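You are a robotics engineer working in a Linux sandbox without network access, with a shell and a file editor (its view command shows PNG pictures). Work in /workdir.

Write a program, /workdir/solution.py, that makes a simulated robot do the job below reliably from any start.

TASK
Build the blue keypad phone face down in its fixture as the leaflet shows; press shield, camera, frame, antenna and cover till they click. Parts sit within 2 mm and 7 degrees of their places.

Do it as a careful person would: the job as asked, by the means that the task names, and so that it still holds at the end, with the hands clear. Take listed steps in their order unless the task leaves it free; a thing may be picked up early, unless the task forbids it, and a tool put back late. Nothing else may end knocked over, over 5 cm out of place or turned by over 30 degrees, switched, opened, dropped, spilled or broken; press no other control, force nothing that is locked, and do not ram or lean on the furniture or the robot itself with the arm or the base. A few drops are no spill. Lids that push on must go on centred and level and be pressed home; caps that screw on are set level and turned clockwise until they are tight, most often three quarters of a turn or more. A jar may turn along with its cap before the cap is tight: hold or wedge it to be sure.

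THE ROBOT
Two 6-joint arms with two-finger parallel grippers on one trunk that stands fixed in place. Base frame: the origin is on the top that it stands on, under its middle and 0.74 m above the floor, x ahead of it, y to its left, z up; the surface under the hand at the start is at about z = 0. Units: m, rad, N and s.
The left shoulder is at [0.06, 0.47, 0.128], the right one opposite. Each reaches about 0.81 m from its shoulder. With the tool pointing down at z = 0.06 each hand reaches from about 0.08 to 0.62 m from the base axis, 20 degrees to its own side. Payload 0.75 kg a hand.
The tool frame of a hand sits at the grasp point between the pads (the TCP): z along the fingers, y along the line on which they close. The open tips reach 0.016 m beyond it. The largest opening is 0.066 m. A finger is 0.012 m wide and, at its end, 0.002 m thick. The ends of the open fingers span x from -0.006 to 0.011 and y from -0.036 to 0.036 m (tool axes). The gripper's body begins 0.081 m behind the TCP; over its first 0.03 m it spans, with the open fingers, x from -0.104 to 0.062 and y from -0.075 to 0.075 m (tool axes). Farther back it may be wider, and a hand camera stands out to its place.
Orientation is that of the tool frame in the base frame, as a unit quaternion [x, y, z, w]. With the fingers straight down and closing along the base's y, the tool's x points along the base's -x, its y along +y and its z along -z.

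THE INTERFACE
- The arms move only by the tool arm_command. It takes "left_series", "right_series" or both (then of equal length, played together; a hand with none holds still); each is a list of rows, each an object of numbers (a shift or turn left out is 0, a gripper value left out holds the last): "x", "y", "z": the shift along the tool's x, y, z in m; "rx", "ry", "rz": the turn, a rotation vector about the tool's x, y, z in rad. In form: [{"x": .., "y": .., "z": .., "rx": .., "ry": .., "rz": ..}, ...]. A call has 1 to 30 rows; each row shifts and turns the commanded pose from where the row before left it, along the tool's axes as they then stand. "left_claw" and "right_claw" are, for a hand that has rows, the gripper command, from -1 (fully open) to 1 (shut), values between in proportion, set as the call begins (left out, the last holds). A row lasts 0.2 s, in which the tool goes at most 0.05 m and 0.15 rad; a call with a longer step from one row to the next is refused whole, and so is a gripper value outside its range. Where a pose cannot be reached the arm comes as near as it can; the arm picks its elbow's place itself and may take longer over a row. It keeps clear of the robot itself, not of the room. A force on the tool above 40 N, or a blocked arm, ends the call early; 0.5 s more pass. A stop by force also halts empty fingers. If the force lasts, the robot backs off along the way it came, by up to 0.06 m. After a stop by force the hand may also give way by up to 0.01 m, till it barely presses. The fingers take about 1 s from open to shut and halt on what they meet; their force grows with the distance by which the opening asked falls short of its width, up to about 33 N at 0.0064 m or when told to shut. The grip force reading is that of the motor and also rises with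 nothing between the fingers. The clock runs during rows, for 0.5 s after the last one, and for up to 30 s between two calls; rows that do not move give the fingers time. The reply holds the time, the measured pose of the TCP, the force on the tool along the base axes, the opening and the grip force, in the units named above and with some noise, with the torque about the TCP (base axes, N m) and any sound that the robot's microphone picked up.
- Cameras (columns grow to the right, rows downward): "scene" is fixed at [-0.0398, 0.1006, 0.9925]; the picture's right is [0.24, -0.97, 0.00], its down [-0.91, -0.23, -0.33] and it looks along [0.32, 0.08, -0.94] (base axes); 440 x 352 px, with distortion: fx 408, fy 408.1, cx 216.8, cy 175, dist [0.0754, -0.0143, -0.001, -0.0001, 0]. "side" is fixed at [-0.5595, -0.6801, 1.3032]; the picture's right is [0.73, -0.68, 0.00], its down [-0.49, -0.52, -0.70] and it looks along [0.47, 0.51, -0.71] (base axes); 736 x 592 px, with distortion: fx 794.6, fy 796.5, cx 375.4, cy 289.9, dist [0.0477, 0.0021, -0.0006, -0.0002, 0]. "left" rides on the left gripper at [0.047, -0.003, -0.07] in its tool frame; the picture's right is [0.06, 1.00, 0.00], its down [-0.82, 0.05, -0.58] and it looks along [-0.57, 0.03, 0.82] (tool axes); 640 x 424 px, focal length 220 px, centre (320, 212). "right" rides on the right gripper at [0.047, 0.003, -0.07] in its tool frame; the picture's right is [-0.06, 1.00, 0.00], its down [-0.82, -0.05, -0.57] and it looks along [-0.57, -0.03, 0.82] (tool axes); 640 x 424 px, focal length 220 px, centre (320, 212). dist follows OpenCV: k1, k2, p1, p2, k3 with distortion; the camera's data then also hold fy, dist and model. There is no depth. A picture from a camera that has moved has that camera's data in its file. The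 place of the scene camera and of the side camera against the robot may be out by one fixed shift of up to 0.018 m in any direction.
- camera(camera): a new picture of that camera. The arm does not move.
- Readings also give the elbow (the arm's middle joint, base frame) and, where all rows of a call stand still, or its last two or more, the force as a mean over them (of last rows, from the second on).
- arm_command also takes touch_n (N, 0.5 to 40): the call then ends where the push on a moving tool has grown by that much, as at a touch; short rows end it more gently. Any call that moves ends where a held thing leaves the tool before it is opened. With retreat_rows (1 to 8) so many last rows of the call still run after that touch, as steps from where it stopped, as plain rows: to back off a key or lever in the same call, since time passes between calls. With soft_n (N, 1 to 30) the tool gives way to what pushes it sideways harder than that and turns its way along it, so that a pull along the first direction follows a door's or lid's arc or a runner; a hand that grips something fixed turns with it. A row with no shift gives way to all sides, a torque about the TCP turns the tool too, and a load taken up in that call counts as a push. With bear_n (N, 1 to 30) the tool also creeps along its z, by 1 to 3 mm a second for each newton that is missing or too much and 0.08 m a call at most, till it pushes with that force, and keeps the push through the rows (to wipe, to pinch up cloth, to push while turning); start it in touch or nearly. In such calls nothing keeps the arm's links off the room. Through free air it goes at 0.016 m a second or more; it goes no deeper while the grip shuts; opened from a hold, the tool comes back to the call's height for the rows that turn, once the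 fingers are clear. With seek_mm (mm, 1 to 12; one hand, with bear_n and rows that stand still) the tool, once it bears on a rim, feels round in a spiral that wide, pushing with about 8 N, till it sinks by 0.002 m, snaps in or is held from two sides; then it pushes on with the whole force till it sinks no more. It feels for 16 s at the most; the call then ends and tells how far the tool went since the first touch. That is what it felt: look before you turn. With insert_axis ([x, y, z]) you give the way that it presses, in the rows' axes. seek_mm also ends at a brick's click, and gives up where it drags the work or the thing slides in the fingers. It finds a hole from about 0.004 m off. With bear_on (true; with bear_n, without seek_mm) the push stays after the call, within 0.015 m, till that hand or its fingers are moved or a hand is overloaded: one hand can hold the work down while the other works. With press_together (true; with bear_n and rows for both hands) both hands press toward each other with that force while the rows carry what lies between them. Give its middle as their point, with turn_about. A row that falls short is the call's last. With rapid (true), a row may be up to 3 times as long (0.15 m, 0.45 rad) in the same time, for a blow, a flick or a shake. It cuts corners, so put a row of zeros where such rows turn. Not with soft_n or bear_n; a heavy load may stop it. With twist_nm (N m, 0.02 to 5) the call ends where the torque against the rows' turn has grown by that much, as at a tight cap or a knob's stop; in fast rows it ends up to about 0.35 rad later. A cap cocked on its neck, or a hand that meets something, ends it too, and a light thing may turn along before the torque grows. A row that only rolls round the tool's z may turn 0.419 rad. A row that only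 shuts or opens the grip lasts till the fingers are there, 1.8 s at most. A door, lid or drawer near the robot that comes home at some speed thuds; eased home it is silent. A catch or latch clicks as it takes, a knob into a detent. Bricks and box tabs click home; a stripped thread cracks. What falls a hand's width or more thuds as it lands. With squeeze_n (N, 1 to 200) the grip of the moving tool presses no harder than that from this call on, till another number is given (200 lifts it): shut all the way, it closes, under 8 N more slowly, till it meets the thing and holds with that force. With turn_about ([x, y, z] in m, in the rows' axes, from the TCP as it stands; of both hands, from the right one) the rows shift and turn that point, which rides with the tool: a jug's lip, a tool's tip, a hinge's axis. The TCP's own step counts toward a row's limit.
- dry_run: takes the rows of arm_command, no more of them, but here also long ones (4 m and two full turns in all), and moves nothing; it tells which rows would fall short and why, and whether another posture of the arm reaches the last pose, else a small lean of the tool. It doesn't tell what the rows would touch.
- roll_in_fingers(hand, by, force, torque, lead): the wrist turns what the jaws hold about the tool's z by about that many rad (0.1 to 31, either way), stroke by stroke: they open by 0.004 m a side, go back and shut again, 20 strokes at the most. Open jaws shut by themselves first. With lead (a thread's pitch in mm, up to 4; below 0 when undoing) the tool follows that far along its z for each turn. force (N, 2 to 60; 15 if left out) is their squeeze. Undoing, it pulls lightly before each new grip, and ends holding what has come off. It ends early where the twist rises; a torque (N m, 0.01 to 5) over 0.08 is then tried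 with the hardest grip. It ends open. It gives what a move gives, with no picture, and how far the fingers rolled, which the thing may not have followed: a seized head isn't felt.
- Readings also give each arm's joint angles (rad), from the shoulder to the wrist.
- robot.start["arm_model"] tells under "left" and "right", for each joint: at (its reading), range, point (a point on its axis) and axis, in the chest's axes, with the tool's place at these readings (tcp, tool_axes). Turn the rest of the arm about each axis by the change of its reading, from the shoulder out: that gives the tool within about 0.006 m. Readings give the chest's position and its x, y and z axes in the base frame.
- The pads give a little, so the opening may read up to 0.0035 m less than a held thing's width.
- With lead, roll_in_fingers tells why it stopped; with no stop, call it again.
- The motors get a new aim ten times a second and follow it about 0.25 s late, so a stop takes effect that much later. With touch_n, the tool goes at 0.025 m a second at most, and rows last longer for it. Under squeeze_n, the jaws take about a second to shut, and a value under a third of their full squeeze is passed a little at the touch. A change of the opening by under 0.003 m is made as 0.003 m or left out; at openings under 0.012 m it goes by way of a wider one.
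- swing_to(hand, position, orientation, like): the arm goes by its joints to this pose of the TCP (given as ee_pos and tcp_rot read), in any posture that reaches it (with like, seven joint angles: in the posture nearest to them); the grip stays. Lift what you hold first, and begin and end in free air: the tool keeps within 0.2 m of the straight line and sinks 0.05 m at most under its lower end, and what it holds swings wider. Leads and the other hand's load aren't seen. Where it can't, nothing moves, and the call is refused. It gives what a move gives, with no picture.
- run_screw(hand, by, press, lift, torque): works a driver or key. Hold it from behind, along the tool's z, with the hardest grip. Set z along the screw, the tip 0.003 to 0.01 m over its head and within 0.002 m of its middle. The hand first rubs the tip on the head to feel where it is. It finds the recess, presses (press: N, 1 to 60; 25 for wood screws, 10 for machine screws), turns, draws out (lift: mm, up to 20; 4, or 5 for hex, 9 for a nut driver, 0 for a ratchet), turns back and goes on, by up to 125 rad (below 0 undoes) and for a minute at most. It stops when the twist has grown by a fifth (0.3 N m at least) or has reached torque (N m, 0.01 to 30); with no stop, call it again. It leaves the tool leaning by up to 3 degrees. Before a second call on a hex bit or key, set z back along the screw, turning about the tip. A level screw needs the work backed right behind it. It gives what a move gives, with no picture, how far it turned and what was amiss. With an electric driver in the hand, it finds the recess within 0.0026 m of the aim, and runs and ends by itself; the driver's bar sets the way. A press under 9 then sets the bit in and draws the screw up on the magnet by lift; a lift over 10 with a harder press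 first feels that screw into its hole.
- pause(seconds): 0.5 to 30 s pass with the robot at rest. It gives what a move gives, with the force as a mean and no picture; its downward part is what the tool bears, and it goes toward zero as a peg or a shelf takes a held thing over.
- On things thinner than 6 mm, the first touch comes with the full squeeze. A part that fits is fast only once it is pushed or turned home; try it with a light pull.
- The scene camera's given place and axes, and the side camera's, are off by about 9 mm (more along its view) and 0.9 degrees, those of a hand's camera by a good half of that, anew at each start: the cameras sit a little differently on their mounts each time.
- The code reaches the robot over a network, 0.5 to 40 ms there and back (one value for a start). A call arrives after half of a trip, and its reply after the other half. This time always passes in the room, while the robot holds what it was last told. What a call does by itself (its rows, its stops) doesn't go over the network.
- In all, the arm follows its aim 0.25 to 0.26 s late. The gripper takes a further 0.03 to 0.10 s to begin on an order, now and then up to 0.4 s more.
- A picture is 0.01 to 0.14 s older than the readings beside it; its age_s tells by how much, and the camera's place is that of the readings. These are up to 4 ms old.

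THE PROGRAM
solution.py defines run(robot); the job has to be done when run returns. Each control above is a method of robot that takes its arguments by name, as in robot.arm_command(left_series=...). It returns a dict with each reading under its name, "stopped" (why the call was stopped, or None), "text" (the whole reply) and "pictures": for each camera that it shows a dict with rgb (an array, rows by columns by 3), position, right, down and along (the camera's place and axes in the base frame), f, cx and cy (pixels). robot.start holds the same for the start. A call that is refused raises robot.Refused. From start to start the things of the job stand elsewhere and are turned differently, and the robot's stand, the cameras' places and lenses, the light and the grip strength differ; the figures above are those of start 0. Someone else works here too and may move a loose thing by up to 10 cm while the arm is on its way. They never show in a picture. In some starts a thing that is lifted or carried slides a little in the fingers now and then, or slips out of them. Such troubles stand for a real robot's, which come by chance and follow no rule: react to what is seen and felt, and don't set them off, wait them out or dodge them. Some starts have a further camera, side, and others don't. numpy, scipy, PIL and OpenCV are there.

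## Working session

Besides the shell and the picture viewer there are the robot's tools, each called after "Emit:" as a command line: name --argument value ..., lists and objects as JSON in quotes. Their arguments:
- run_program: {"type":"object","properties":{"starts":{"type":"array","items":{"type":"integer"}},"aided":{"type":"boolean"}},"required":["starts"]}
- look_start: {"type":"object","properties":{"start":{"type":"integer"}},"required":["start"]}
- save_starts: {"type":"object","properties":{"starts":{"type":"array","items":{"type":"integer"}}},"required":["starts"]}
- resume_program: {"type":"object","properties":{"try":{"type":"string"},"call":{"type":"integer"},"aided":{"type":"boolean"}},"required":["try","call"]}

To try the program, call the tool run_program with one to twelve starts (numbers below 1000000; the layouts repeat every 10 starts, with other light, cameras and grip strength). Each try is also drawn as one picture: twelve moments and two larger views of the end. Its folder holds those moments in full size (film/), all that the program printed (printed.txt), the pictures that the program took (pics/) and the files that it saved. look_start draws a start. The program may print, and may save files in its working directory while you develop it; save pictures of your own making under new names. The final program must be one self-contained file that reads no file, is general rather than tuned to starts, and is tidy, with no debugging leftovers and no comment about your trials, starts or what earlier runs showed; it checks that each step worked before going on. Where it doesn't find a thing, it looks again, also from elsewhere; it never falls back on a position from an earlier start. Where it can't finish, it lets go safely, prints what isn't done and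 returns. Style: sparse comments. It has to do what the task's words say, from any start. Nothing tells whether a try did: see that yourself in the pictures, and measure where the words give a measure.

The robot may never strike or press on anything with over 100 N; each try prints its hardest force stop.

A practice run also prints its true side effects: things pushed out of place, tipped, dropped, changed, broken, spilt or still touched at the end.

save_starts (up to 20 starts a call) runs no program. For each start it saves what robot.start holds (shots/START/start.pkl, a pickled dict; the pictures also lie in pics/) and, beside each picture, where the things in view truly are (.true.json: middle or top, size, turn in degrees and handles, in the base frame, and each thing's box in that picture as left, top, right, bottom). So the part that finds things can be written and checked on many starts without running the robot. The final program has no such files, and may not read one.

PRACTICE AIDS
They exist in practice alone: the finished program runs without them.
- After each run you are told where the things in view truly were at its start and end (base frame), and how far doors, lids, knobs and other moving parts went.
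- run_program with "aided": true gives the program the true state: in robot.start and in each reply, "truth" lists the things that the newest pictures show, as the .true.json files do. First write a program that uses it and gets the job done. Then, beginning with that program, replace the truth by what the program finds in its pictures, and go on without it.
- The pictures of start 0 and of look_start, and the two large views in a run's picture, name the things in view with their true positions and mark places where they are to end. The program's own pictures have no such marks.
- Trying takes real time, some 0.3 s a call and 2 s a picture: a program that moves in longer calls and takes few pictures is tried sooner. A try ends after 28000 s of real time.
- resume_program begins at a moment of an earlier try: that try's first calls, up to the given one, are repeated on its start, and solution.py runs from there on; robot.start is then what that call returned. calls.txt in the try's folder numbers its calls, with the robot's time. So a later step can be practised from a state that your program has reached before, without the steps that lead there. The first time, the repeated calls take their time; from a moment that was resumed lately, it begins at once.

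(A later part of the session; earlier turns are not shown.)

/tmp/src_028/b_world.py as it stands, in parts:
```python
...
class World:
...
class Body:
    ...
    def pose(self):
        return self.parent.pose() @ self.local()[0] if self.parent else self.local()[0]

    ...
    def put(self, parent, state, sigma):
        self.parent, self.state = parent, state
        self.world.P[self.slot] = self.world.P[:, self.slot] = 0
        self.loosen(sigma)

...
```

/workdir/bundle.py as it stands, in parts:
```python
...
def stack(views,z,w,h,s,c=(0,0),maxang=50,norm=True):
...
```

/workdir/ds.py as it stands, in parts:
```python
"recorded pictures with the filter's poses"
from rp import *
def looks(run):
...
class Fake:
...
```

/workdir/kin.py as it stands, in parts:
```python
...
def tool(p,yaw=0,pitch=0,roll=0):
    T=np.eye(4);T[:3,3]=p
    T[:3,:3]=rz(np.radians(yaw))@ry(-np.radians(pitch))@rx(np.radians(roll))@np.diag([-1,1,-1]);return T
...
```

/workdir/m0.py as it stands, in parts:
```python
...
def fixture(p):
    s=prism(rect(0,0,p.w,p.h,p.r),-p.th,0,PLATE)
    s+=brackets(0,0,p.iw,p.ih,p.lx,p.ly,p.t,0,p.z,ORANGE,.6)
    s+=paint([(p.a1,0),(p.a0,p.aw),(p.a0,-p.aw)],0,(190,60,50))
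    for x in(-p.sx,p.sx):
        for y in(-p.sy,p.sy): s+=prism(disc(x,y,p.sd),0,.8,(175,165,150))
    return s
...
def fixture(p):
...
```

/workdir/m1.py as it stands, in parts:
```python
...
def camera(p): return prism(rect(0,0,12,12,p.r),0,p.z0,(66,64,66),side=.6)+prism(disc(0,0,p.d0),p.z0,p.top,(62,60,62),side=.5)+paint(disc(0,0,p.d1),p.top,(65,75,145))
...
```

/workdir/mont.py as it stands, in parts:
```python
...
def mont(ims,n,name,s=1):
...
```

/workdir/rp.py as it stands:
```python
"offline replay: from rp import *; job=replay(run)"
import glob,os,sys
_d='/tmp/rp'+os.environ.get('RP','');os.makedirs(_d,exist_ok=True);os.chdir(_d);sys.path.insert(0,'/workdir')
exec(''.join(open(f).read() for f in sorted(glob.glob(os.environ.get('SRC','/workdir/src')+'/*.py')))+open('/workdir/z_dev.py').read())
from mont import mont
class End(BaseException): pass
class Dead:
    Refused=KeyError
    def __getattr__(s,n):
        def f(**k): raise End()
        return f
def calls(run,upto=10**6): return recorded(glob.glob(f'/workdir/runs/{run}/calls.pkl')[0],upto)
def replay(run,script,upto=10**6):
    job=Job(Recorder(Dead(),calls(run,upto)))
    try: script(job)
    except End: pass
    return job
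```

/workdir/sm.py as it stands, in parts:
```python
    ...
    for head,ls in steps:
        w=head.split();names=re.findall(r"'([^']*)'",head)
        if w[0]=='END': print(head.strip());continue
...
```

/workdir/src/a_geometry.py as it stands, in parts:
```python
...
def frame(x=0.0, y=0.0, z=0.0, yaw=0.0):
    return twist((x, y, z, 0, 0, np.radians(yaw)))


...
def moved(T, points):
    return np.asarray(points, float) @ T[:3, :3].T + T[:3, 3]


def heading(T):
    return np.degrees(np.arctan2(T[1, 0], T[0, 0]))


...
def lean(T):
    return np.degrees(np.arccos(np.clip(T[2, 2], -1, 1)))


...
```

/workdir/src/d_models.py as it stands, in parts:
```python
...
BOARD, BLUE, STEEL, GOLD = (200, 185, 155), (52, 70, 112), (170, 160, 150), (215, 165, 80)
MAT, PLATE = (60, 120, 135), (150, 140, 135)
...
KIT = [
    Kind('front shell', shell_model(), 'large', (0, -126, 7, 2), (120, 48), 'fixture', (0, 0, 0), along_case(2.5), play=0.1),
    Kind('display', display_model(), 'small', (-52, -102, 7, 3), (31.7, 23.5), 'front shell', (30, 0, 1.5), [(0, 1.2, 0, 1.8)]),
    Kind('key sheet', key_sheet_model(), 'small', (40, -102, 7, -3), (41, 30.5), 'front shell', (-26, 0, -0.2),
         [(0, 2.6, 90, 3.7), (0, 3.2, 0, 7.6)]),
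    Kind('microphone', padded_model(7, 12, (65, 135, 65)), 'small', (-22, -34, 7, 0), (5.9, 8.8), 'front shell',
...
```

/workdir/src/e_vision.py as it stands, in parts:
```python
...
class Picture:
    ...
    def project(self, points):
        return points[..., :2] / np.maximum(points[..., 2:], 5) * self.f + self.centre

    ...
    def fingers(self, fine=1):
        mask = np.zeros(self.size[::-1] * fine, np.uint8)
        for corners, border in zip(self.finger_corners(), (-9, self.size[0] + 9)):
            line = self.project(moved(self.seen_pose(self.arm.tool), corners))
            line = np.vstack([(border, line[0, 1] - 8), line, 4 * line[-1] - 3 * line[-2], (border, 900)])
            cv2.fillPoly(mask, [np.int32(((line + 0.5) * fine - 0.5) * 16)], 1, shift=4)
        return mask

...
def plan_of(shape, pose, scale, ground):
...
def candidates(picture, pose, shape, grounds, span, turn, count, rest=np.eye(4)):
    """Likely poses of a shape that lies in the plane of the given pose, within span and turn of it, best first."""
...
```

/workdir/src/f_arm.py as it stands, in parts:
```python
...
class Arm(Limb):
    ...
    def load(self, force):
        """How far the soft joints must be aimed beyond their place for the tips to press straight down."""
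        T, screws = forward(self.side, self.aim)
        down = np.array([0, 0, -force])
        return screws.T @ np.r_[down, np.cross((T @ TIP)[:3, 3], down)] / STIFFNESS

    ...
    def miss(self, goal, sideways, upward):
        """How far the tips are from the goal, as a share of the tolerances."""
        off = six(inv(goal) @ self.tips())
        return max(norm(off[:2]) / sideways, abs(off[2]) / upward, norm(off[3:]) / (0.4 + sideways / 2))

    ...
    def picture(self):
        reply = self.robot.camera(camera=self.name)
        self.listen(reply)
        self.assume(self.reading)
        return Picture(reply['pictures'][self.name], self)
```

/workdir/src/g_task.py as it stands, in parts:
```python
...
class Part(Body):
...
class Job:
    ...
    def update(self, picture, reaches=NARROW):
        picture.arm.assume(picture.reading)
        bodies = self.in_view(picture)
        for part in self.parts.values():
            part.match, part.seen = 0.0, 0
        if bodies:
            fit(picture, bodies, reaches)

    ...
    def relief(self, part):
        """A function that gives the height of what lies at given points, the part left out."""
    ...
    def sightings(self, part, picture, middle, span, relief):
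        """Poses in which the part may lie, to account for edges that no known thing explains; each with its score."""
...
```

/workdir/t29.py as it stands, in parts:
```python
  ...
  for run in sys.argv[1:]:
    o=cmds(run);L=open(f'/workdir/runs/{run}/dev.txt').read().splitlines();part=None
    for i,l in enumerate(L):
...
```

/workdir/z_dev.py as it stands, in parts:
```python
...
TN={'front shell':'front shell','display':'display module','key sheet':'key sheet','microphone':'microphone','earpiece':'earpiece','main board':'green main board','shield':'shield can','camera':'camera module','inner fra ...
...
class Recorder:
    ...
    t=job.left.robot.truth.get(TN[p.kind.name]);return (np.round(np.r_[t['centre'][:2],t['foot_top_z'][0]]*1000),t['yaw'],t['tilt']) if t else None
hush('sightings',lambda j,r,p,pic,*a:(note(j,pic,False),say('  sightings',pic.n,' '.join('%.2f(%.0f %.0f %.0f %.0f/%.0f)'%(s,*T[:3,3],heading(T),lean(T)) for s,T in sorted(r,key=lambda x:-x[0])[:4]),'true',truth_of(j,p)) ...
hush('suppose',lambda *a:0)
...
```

```bash
cd /workdir && cat > sk.py <<'EOF'
"offline seek tests"
from ds import *
import re,time
def cases(run):
    "(part, first call, last call, truth) for each SEEK"
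    out=[];cur=None
    for l in open(f'/workdir/runs/{run}/dev.txt'):
        w=l.split()
        if not w: continue
        if w[0]=='SEEK': cur=dict(part=re.findall(r"'([^']*)'",l)[-1],at=int(w[1]),pics=[],insp=[]);out.append(cur)
        elif w[0] in('PICK','INSTALL','SEATED','NUDGE'): cur=None
        elif cur and w[0] in('sightings','look'): cur['pics'].append((w[0],int(w[1])))
    return out
def truths(run):
    T={};out={}
    for i,c in enumerate(calls(run)):
        r=c if i==0 else c[2]
        for t in r.get('truth') or []: T[t['name']]=t
        if 'pictures' in r: out[i]=dict(T)
    return out
def job_at(run,Ls,part):
    job=Job(Recorder(Dead(),calls(run,0)));L=Ls[0];job.quiet=1
    B={**job.parts,'fixture':job.fixture,**job.boards}
    for n,b in B.items(): b.put(None,L['poses'][n].copy(),(.3,.3,.3,.2,.2,.3));job.found.add(b)
    pics=[Picture(l['shot'],Fake(l,job.world)) for l in Ls]
    for p,l in zip(pics,Ls): p.n=l['n']
    names=list(job.parts)
    for n,p in job.parts.items():
        if names.index(n)<names.index(part): job.covered.update(job.parts[h] for h in p.kind.hides)
    job.covered.add(job.parts[part])
    return job,pics
EOF
cat > t66.py <<'EOF'
from sk import *
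run=sys.argv[1];D=looks(run);T=truths(run)
for c in cases(run):
    print(c['part'],c['at'])
    for kind,n in [x for x in c['pics'] if x[0]=='sightings'][:4]:
        job,(pic,)=job_at(run,[D[n]],c['part']);p=job.parts[c['part']];t=T[n][TN[c['part']]]
        true=np.r_[t['centre'][:2]]*1000+job.fixture.pose()[:2,3]-(310,170)
        uv=pic.project(moved(inv(pic.arm.camera.pose()),np.r_[true,t['centre'][2]*1000]))
        vis=(0<uv).all() and (uv<pic.size).all() and not pic.fingers()[int(uv[1]),int(uv[0])]
        t0=time.time();r=job.sightings(p,pic,true+(40,-30),150,job.relief(p))
        r.sort(key=lambda x:-x[0]);near=[norm((P@p.middle)[:2,3]-true)<9 for s,P in r]
        hit=[(s,P) for (s,P),k in zip(r,near) if k];miss=[(s,P) for (s,P),k in zip(r,near) if not k]
        f=lambda x:'%.2f(%.0f %.0f %.0f %.0f/%.0f)'%(x[0],*x[1][:3,3],heading(x[1]),lean(x[1]))
        print('  ',n,'vis' if vis else 'hid',uv.round(),'true',true.round(),t['foot_top_z'][0],t['yaw'],t['tilt'],'HIT',*map(f,hit[:1]),'MISS',*map(f,miss[:2]),'%.0fs'%(time.time()-t0),flush=True)
EOF
python -W ignore t66.py 028_start20
```

```text
microphone 135
   138 hid [228. 203.] true [213.  26.] 0.006 -138.0 0 HIT MISS 0.05(295 -43 10 91/2) 0.05(295 -43 10 -89/2) 10s
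   140 vis [239. 287.] true [213.  26.] 0.006 -138.0 0 HIT 0.29(213 27 6 41/0) MISS 0.03(305 54 3 68/90) 0.01(296 21 10 -78/3) 10s
   142 vis [191.  80.] true [213.  26.] 0.006 -138.0 0 HIT 0.30(215 29 10 -158/90) MISS 0.07(222 54 4 -96/90) 0.07(246 27 9 61/7) 8s
microphone 161
   164 hid [223. 195.] true [249. 102.] 0.0 -119.0 0 HIT MISS 0.04(291 54 3 88/90) 0.03(320 59 5 0/90) 10s
   166 vis [243. 274.] true [249. 102.] 0.0 -119.0 0 HIT MISS 0.06(266 49 5 -88/162) 0.06(266 49 5 92/162) 10s
   168 vis [187.  60.] true [249. 102.] 0.0 -119.0 0 HIT MISS 0.05(322 -41 8 90/2) 0.05(322 -41 8 -90/2) 8s
   170 vis [157.  30.] true [249. 102.] 0.0 -119.0 0 HIT 0.35(249 103 0 61/0) MISS 0.04(277 188 14 8/90) 0.04(276 187 8 90/0) 10s
earpiece 192
   195 vis [263. 136.] true [180.  20.] 0.013 -93.0 0 HIT 0.21(176 22 5 -18/6) MISS 0.14(294 -44 11 90/1) 0.11(260 54 4 160/90) 12s
   197 vis [273. 247.] true [180.  20.] 0.013 -93.0 0 HIT MISS 0.16(305 -42 10 92/1) 0.15(93 58 4 55/90) 12s
   200 vis [413. 168.] true [180.  20.] 0.013 -93.0 0 HIT 0.14(181 17 10 -152/87) MISS 0.11(201 -38 10 148/180) 0.10(293 -91 14 167/92) 13s
earpiece 223
   226 vis [261. 131.] true [181.  19.] 0.013 -93.0 0 HIT 0.11(176 21 4 -21/9) MISS 0.13(187 -60 14 98/176) 0.13(187 -60 14 -87/179) 13s
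   228 vis [268. 244.] true [181.  19.] 0.013 -93.0 0 HIT MISS 0.14(161 56 4 -105/90) 0.14(95 57 3 90/90) 13s
   231 vis [410. 173.] true [181.  19.] 0.013 -93.0 0 HIT 0.09(181 20 6 89/3) MISS 0.10(201 -37 10 125/180) 0.10(293 -87 13 137/92) 13s
main board 294
   297 vis [296. 186.] true [303. 295.] 0.013 -81.0 1 HIT 0.58(304 295 13 -81/2) MISS 0.14(300 319 11 -81/7) 0.13(295 348 6 100/7) 2s
shield 339
   342 hid [224. 198.] true [196. -43.] 0.006 -88.0 0 HIT MISS 0.36(305 -79 19 -88/0) 0.35(305 -79 19 91/0) 4s
   344 vis [238. 272.] true [196. -44.] 0.006 -88.0 0 HIT MISS 0.20(297 -47 15 -5/2) 0.07(303 18 13 -2/8) 3s
   347 vis [430.  80.] true [196. -44.] 0.006 -88.0 0 HIT MISS 0.26(319 -51 20 92/15) 0.26(319 -51 20 -88/15) 3s
   370 vis [148.  20.] true [196. -43.] 0.006 -88.0 0 HIT MISS 0.11(278 65 0 -1/0) 0.08(310 14 11 85/6) 4s
camera 435
   438 vis [282. 228.] true [150. -68.] 0.006 -91.0 0 HIT 0.48(150 -67 7 -2/0) MISS 0.09(185 -20 17 -177/176) 0.04(186 -30 9 -5/3) 7s
torch 499
   503 vis [359. 241.] true [215. -90.] 0.006 -164.0 90 HIT 0.10(213 -83 11 -28/90) MISS 0.16(203 -50 13 -93/180) 0.16(205 -48 13 -178/180) 10s
   505 vis [323. 303.] true [215. -90.] 0.006 -164.0 90 HIT 0.08(214 -80 14 -46/90) MISS 0.10(204 21 13 103/180) 0.09(204 20 13 123/180) 10s
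   509 vis [272. 155.] true [215. -90.] 0.006 -164.0 90 HIT 0.22(219 -84 14 149/180) MISS 0.18(152 -105 11 -55/90) 0.07(290 8 11 161/92) 10s
motor 534
   537 vis [279. 229.] true [287. -26.] 0.006 -54.0 0 HIT 0.64(287 -26 7 0/0) MISS 0.14(246 24 14 180/176) 0.14(279 74 6 -93/90) 4s
motor 563
   566 vis [255. 213.] true [289. -25.] 0.006 -57.0 0 HIT 0.02(290 -25 12 180/180) MISS 0.22(254 19 13 -3/83) 0.16(253 22 14 27/86) 3s
   568 vis [268. 287.] true [289. -25.] 0.006 -57.0 0 HIT 0.56(290 -25 7 -0/0) MISS 0.17(247 23 17 -180/177) 0.17(294 -39 17 180/177) 5s
   592 hid [137. -46.] true [246. -25.] 0.006 -56.0 0 HIT MISS 0.25(301 39 12 -180/180) 0.05(362 43 5 180/180) 4s
   594 vis [188. 158.] true [246. -25.] 0.006 -56.0 0 HIT 0.74(247 -25 7 -0/0) MISS 0.17(296 30 13 93/86) 0.17(244 31 14 -111/90) 4s
ringer 646
   649 hid [207. 224.] true [242.  18.] 0.013 -83.0 0 HIT MISS 0.15(317 -38 22 -180/173) 0.13(341 45 7 0/1) 5s
   651 vis [229. 296.] true [242.  18.] 0.013 -83.0 0 HIT 0.14(244 23 15 179/170) MISS 0.54(242 6 7 0/3) 0.53(242 8 8 0/2) 5s
battery 699
   702 vis [266.  83.] true [107.  17.] 0.013 -87.0 0 HIT 0.44(107 17 13 -87/2) MISS 0.28(263 21 8 -90/14) 0.22(227 -54 6 53/5) 2s
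antenna 744
   747 vis [289. 196.] true [312.  32.] 0.006 -105.0 0 HIT 0.64(312 31 7 75/0) MISS 0.02(322 138 21 94/1) 0.02(322 138 21 -86/1) 9s
```

```bash
cd /workdir && cat > t67.py <<'EOF'
from sk import *
run='028_start20';D=looks(run);ims=[]
for n,part,u,v in ((168,'microphone',187,60),(166,'microphone',243,274),(195,'earpiece',263,136),(200,'earpiece',413,168),(347,'shield',430,80),(370,'shield',148,25),(509,'torch',272,155),(503,'torch',359,241),(566,'motor',255,213),(651,'ringer',229,296)):
    job,(pic,)=job_at(run,[D[n]],part);job.update(pic);ex=cv2.dilate(pic.matched,np.ones((4,4),np.uint8))
    im=np.uint8(255*(pic.rgb/255)**.8);im2=im.copy();im2[ex>0]=im2[ex>0]//2+np.uint8([120,0,120])
    M=np.array([[4,0,130-4*u],[0,4,110-4*v]],float)
    o=np.vstack([cv2.warpAffine(i,M,(260,220),flags=cv2.INTER_CUBIC) for i in (im,im2)]);cv2.putText(o,str(n),(2,14),0,.5,(255,0,0),1);ims.append(o)
mont(ims,5,'a')
EOF
python -W ignore t67.py
```

```text
(no output)
```

View /workdir/v/a.png

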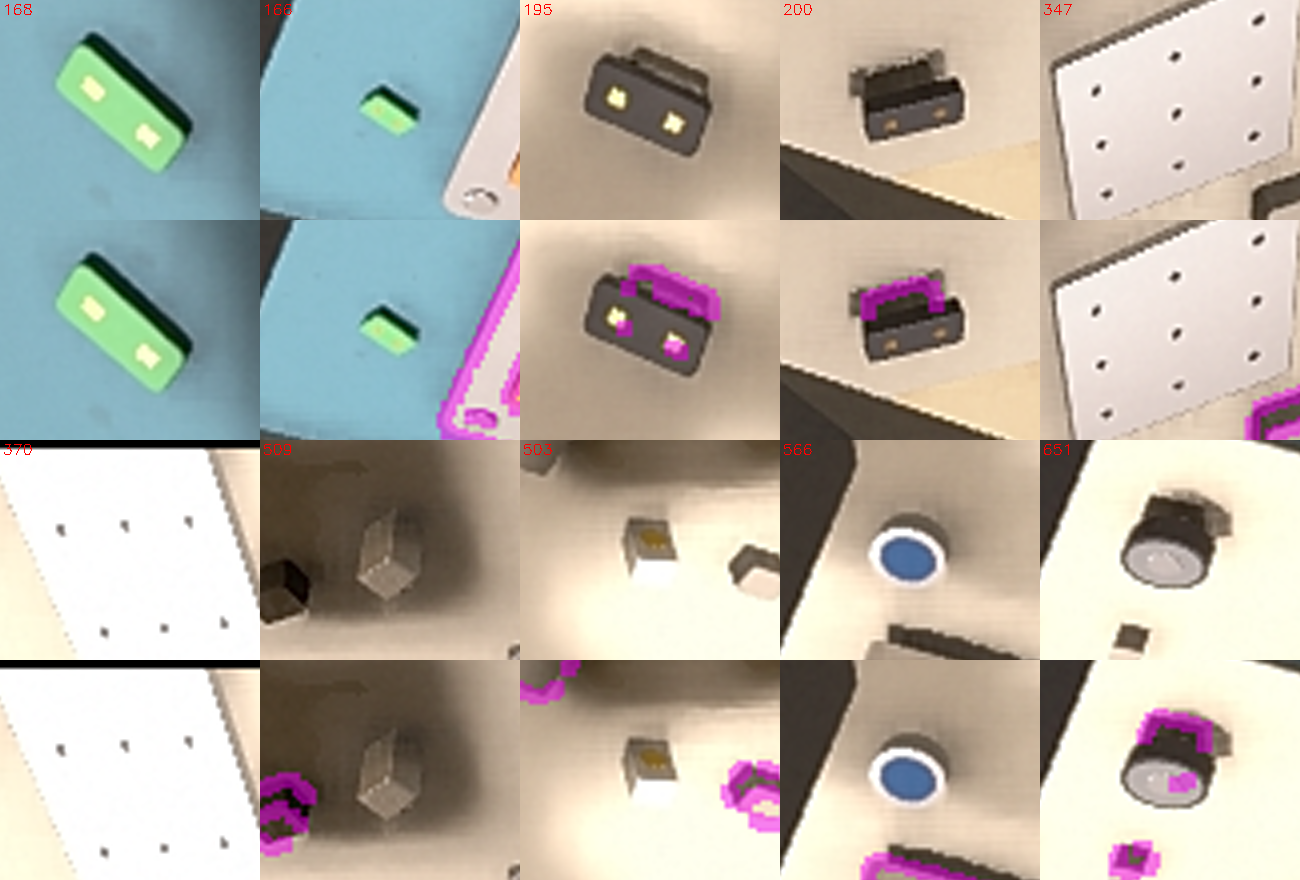

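```bash
cd /workdir && cat > t68.py <<'EOF'
from sk import *
run='028_start20';D=looks(run);ims=[]
for n,part,true in ((168,'microphone',(249,102)),(566,'motor',(289,-25)),(347,'shield',(196,-44)),(195,'earpiece',(180,20))):
    job,(pic,)=job_at(run,[D[n]],part);job.update(pic);pic.explained=cv2.dilate(pic.matched,np.ones((4,4),np.uint8));p=job.parts[part]
    im=np.uint8(255*(pic.rgb/255)**.8);im[pic.explained>0]=im[pic.explained>0]//2+np.uint8([120,0,120])
    c=candidates(pic,frame(*np.add(true,(40,-30)),8),p.shape,[BOARD,MAT],150,p.kind.turns and 180/p.kind.turns,10)
    print(n,' '.join('%.2f(%.0f %.0f %.0f)'%(s,*P[:2,3],heading(P)) for s,P in c))
    for s,P in c: cv2.circle(im,tuple(map(int,pic.project(moved(inv(pic.arm.camera.pose()),P[:3,3])))),7,(255,0,0),1)
    ims.append(im)
mont(ims,2,'a')
EOF
python -W ignore t68.py
```

```text
168 0.49(324 -41 13) 0.49(298 24 -77) 0.48(321 -39 90) 0.48(321 -39 -90) 0.46(298 -40 -77) 0.45(298 -40 90) 0.45(245 28 90) 0.45(245 28 -90) 0.45(288 138 -51) 0.45(298 24 90)
566 0.55(250 21 0) 0.47(300 24 0) 0.46(290 76 0) 0.45(326 22 0) 0.43(184 -18 0) 0.42(319 22 0) 0.42(341 76 0) 0.40(298 56 0) 0.39(290 -27 0) 0.38(323 -41 0)
347 0.61(316 -44 0) 0.59(316 -43 90) 0.59(316 -43 -90) 0.53(326 -43 90) 0.53(326 -43 -90) 0.50(236 -81 39) 0.49(316 -34 0) 0.49(316 -36 90) 0.49(316 -36 -90) 0.48(322 -43 51)
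195 0.57(181 25 90) 0.57(181 25 -90) 0.55(177 22 -27) 0.54(187 -60 81) 0.53(187 -59 -90) 0.53(295 -45 90) 0.53(295 -45 -90) 0.52(183 -59 81) 0.50(291 -50 0) 0.50(182 -59 -90)
```

View /workdir/v/a.png

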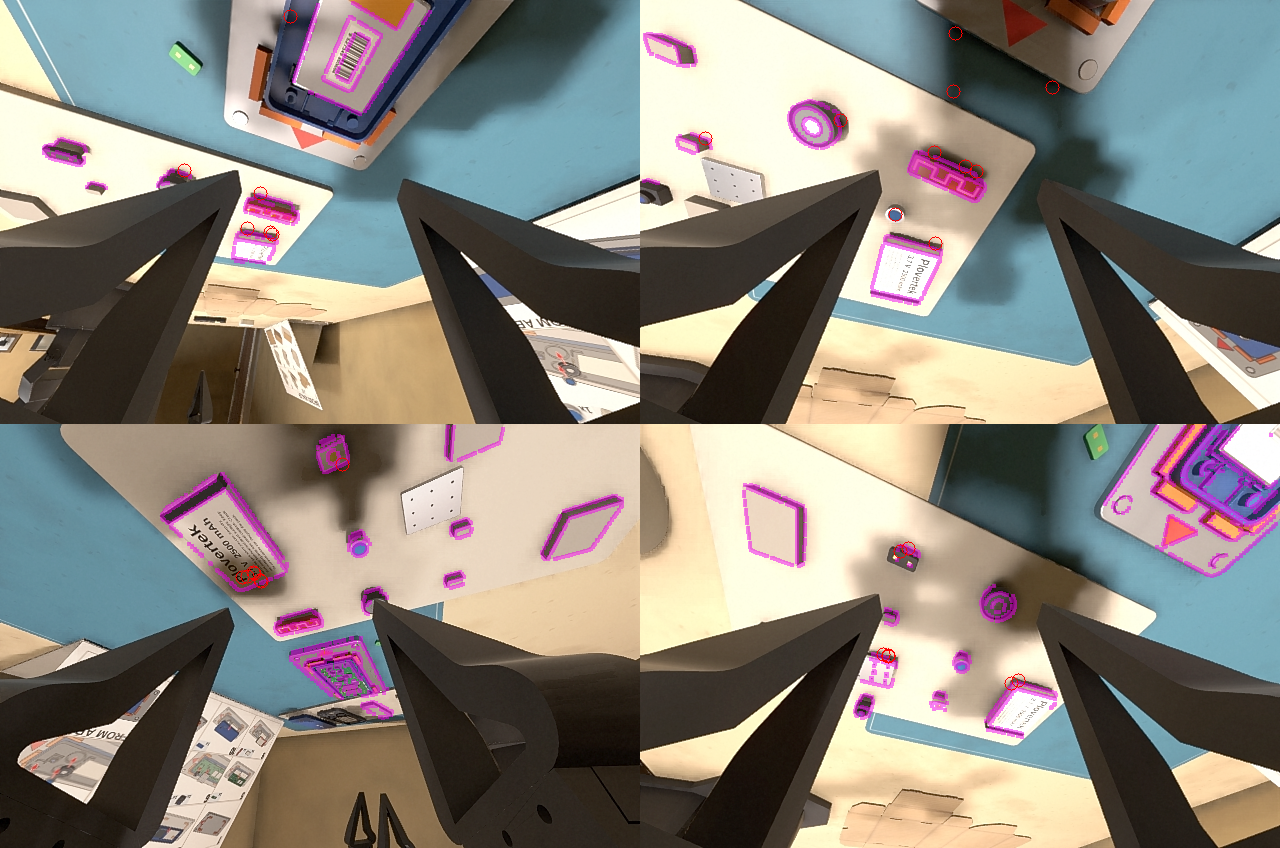

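```bash
cd /workdir && cat > t69.py <<'EOF'
"dataset for candidates"
from sk import *
import pickle
out=[]
def add(run,D,T,n,part,tag):
    job,(pic,)=job_at(run,[D[n]],part);p=job.parts[part];t=T[n].get(TN[part])
    if not t: return
    true=np.r_[np.r_[t['centre'][:2]]*1000+job.fixture.pose()[:2,3]-(310,170),t['centre'][2]*1000] if tag=='seek' else (p.pose()@p.middle)[:3,3]
    c=moved(inv(pic.arm.camera.pose()),true);uv=pic.project(c)
    if not((8<uv).all() and (uv<pic.size-8).all()) or cv2.dilate(pic.fingers(),np.ones((13,13),np.uint8))[int(uv[1]),int(uv[0])] or norm(c)>300: return
    job.update(pic);L=dict(D[n]);L['cam']=pic.arm.camera.pose();L['tool']=pic.arm.tool.pose()
    out.append(dict(run=run,n=n,part=part,L=L,matched=pic.matched,true=true,tilt=t['tilt'],tag=tag))
for run in ('028_start20','026_start5','026_start14'):
    D=looks(run);T=truths(run)
    for c in cases(run):
        for n in sorted({n for _,n in c['pics']})[:14]: add(run,D,T,n,c['part'],'seek')
print(len(out))
for run in ('026_start10','026_start13','026_start14','026_start5'):
    D=looks(run);T=truths(run);ns=sorted(D)
    for n in ns[6:11]:
        for k in KIT: add(run,D,T,n,k.name,'stored')
print(len(out));pickle.dump(out,open('/workdir/cand.pkl','wb'))
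EOF
python -W ignore t69.py
cat > t70.py <<'EOF'
from sk import *
import pickle,collections
data=pickle.load(open('/workdir/cand.pkl','rb'));W=World();P={k.name:Part(W,k,None) for k in KIT}
def cont(rgb,blur,t,power):
    smooth = cv2.GaussianBlur(np.log(np.maximum(rgb, 0) + 12), (0, 0), blur)
    gx, gy = (cv2.Sobel(smooth, -1, *d, scale=blur / 8) for d in ((1, 0), (0, 1)))
    xx, yy, xy = ((a * b).sum(2) for a, b in ((gx, gx), (gy, gy), (gx, gy)))
    e=xx+yy+t*t
    return np.dstack([xx-yy,2*xy])/e[...,None]**power
def cand(picture, pose, shape, span, turn, count, rest=np.eye(4),blur=1.1,t=.03,power=.8,fl=.15,sh=.4,mx=1.6,res=22):
    T = inv(picture.arm.camera.pose()) @ pose
    scale = float(np.clip(res / shape.radius, 0.3, mx))
    half, height = int((span + shape.radius) * scale) + 6, 0.8 * moved(rest, shape.corners)[:, 2].max()
    x, y = np.meshgrid(*[np.arange(-half, half + 1) / scale] * 2)
    grid = np.float32(picture.project(moved(T, np.stack([x, y, np.full_like(x, height)], -1))))
    shrink = max(picture.f / norm(T[:3, 3]) / scale, 1)
    view = cv2.remap(cv2.GaussianBlur(picture.rgb, (0, 0), 0.4 * shrink), grid, None, cv2.INTER_LINEAR,borderMode=cv2.BORDER_REPLICATE)
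    shown = cv2.remap(1 - picture.fingers(), grid, None, cv2.INTER_NEAREST)
    shown = np.float32(cv2.erode(shown, np.ones((5, 5), np.uint8)))
    fresh=np.float32(cv2.remap(picture.explained, grid, None, cv2.INTER_NEAREST)==0)
    seen = cont(view,blur,t,power) * (shown*fresh)[..., None];en=(seen**2).sum(2)
    found, steps = [], int(turn / np.degrees(2.2 / scale / shape.radius) + 0.7)
    for yaw in np.linspace(-turn, turn, 2 * steps + 1)[:-1 if steps else 1]:
        plan=plan_of(shape, frame(yaw=yaw) @ rest, scale, (0,0,255))
        inside=cv2.dilate(np.float32((plan!=(0,0,255)).any(2)),np.ones((3,3),np.uint8))
        model = cont(plan_of(shape, frame(yaw=yaw) @ rest, scale, MAT if shape.bright else BOARD),blur,t,power)
        weight = (model**2).sum(2)
        score = cv2.matchTemplate(seen, model, cv2.TM_CCORR)
        score /= np.sqrt((np.maximum(cv2.matchTemplate(shown*fresh, weight, cv2.TM_CCORR),0) + sh * weight.sum())*(np.maximum(cv2.matchTemplate(en,inside,cv2.TM_CCORR),0)+fl*weight.sum()))
        middle = len(score) // 2
        peaks = (score == cv2.dilate(score, np.ones((7, 7), np.uint8))) & (score > 0.5 * score.max())
        for v, u in zip(*np.nonzero(peaks)):
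            if np.hypot(u - middle, v - middle) <= span * scale:
                found.append((score[v, u], (u - middle) / scale, (v - middle) / scale, yaw))
    kept = []
    for c in sorted(found, reverse=True):
        if all(np.hypot(c[1] - k[1], c[2] - k[2]) > 6 / scale for k in kept):
            kept.append(c)
        if len(kept) == count:
            break
    return [(score, pose @ frame(x, y, 0, yaw) @ rest) for score, x, y, yaw in kept]
def ev(f,step=1,verbose=False):
    R=collections.defaultdict(list);t0=time.time()
    for d in data[::step]:
        if d['tilt']>20: continue
        pic=Picture(d['L']['shot'],Fake(d['L'],World()));p=P[d['part']];pic.explained=cv2.dilate(d['matched'],np.ones((4,4),np.uint8))
        p.shape.bright=d['part'] in('display','key sheet','shield','torch','motor','battery')
        c=f(pic,frame(*d['true'][:2]+(40,-30),8),p.shape,120,p.kind.turns and 180/p.kind.turns,20)
        C=inv(d['L']['cam']);u=lambda x:(lambda y:y/norm(y))(moved(C,x));tr=u(d['true'])
        off=[norm(u((Q@p.middle)[:3,3])-tr)*norm(moved(C,d['true'])) for s,Q in c]
        k=next((i for i,o in enumerate(off) if o<4+.06*p.shape.radius),99);R[d['tag']].append((k,d['part'],d['n']))
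    for tag,r in R.items():
        k=np.array([x[0] for x in r]);print('  ',tag,len(k),'top1 %.2f top3 %.2f top8 %.2f top20 %.2f'%tuple((k<n).mean() for n in (1,3,8,20)),dict(collections.Counter(x[1] for x in r if x[0]>=8)),flush=True)
        if verbose: print([x for x in r if x[0]>=8])
    print('  %.0fs'%(time.time()-t0))
if __name__=='__main__':
    print('old');ev(lambda pic,pose,shape,*a:candidates(pic,pose,shape,[BOARD,MAT],*a),2)
    print('new');ev(cand,2,True)
EOF
python -W ignore t70.py
```

```text
59
199
old
   seek 25 top1 0.32 top3 0.36 top8 0.40 top20 0.52 {'microphone': 3, 'earpiece': 4, 'shield': 7, 'motor': 1}
   stored 70 top1 0.71 top3 0.76 top8 0.80 top20 0.89 {'shield': 7, 'earpiece': 3, 'camera': 1, 'microphone': 2, 'antenna': 1}
  115s
new
   seek 25 top1 0.80 top3 0.88 top8 1.00 top20 1.00 {}
[]
   stored 70 top1 0.91 top3 0.93 top8 0.97 top20 0.99 {'shield': 2}
[(99, 'shield', 26), (18, 'shield', 26)]
  26s
```

```bash
cd /workdir && cat > t71.py <<'EOF'
exec(open('/workdir/t70.py').read().split("if __name__")[0].replace("MAT if shape.bright else BOARD","G or (MAT if shape.bright else BOARD)"))
from functools import partial
for G,kw in eval(sys.argv[1]):
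    print(G,kw);ev(partial(cand,**kw),1)
EOF
(RP=1 python -W ignore t71.py "[(None,{}),(MAT,{}),(BOARD,{}),((110,40,160),{}),(MAT,dict(t=.015)),(MAT,dict(t=.06)),(MAT,dict(power=1))]" > /tmp/o1 &  RP=2 python -W ignore t71.py "[(MAT,dict(power=.65)),(MAT,dict(blur=.8)),(MAT,dict(blur=1.4)),(MAT,dict(fl=.4)),(MAT,dict(fl=.05)),(MAT,dict(sh=.8)),(MAT,dict(res=30))]" > /tmp/o2; wait); cat /tmp/o1 /tmp/o2
```

```text
None {}
   seek 49 top1 0.84 top3 0.92 top8 0.98 top20 0.98 {'shield': 1}
   stored 140 top1 0.87 top3 0.94 top8 0.98 top20 0.99 {'shield': 2, 'microphone': 1}
  48s
(60, 120, 135) {}
   seek 49 top1 0.84 top3 0.92 top8 0.98 top20 0.98 {'shield': 1}
   stored 140 top1 0.86 top3 0.96 top8 0.99 top20 0.99 {'shield': 2}
  53s
(200, 185, 155) {}
   seek 49 top1 0.84 top3 0.94 top8 0.96 top20 0.98 {'shield': 2}
   stored 140 top1 0.86 top3 0.93 top8 0.96 top20 0.99 {'battery': 3, 'shield': 2, 'microphone': 1}
  50s
(110, 40, 160) {}
   seek 49 top1 0.84 top3 0.92 top8 0.98 top20 0.98 {'shield': 1}
   stored 140 top1 0.86 top3 0.94 top8 0.97 top20 0.99 {'shield': 2, 'microphone': 1, 'torch': 1}
  55s
(60, 120, 135) {'t': 0.015}
   seek 49 top1 0.80 top3 0.92 top8 0.98 top20 0.98 {'shield': 1}
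   stored 140 top1 0.84 top3 0.95 top8 0.99 top20 0.99 {'shield': 2}
  57s
(60, 120, 135) {'t': 0.06}
   seek 49 top1 0.84 top3 0.92 top8 0.98 top20 0.98 {'shield': 1}
   stored 140 top1 0.87 top3 0.96 top8 0.98 top20 0.99 {'shield': 2, 'torch': 1}
  55s
(60, 120, 135) {'power': 1}
   seek 49 top1 0.82 top3 0.94 top8 0.96 top20 0.96 {'shield': 2}
   stored 140 top1 0.84 top3 0.92 top8 0.97 top20 0.99 {'shield': 3, 'battery': 1}
  52s
(60, 120, 135) {'power': 0.65}
   seek 49 top1 0.78 top3 0.94 top8 0.98 top20 0.98 {'shield': 1}
   stored 140 top1 0.86 top3 0.96 top8 0.98 top20 0.99 {'shield': 2, 'torch': 1}
  48s
(60, 120, 135) {'blur': 0.8}
   seek 49 top1 0.88 top3 0.96 top8 0.98 top20 0.98 {'shield': 1}
   stored 140 top1 0.89 top3 0.97 top8 0.99 top20 1.00 {'shield': 2}
  52s
(60, 120, 135) {'blur': 1.4}
   seek 49 top1 0.73 top3 0.88 top8 0.96 top20 0.98 {'shield': 2}
   stored 140 top1 0.81 top3 0.91 top8 0.96 top20 0.98 {'microphone': 2, 'shield': 3, 'torch': 1}
  49s
(60, 120, 135) {'fl': 0.4}
   seek 49 top1 0.92 top3 0.96 top8 0.98 top20 0.98 {'shield': 1}
   stored 140 top1 0.86 top3 0.96 top8 0.99 top20 0.99 {'shield': 2}
  55s
(60, 120, 135) {'fl': 0.05}
   seek 49 top1 0.76 top3 0.90 top8 0.94 top20 0.98 {'shield': 3}
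   stored 140 top1 0.84 top3 0.93 top8 0.99 top20 0.99 {'shield': 2}
  57s
(60, 120, 135) {'sh': 0.8}
   seek 49 top1 0.90 top3 0.94 top8 0.98 top20 0.98 {'shield': 1}
   stored 140 top1 0.86 top3 0.94 top8 0.99 top20 0.99 {'shield': 2}
  55s
(60, 120, 135) {'res': 30}
   seek 49 top1 0.84 top3 0.94 top8 0.98 top20 1.00 {'shield': 1}
   stored 140 top1 0.87 top3 0.96 top8 0.99 top20 1.00 {'shield': 2}
  89s
```

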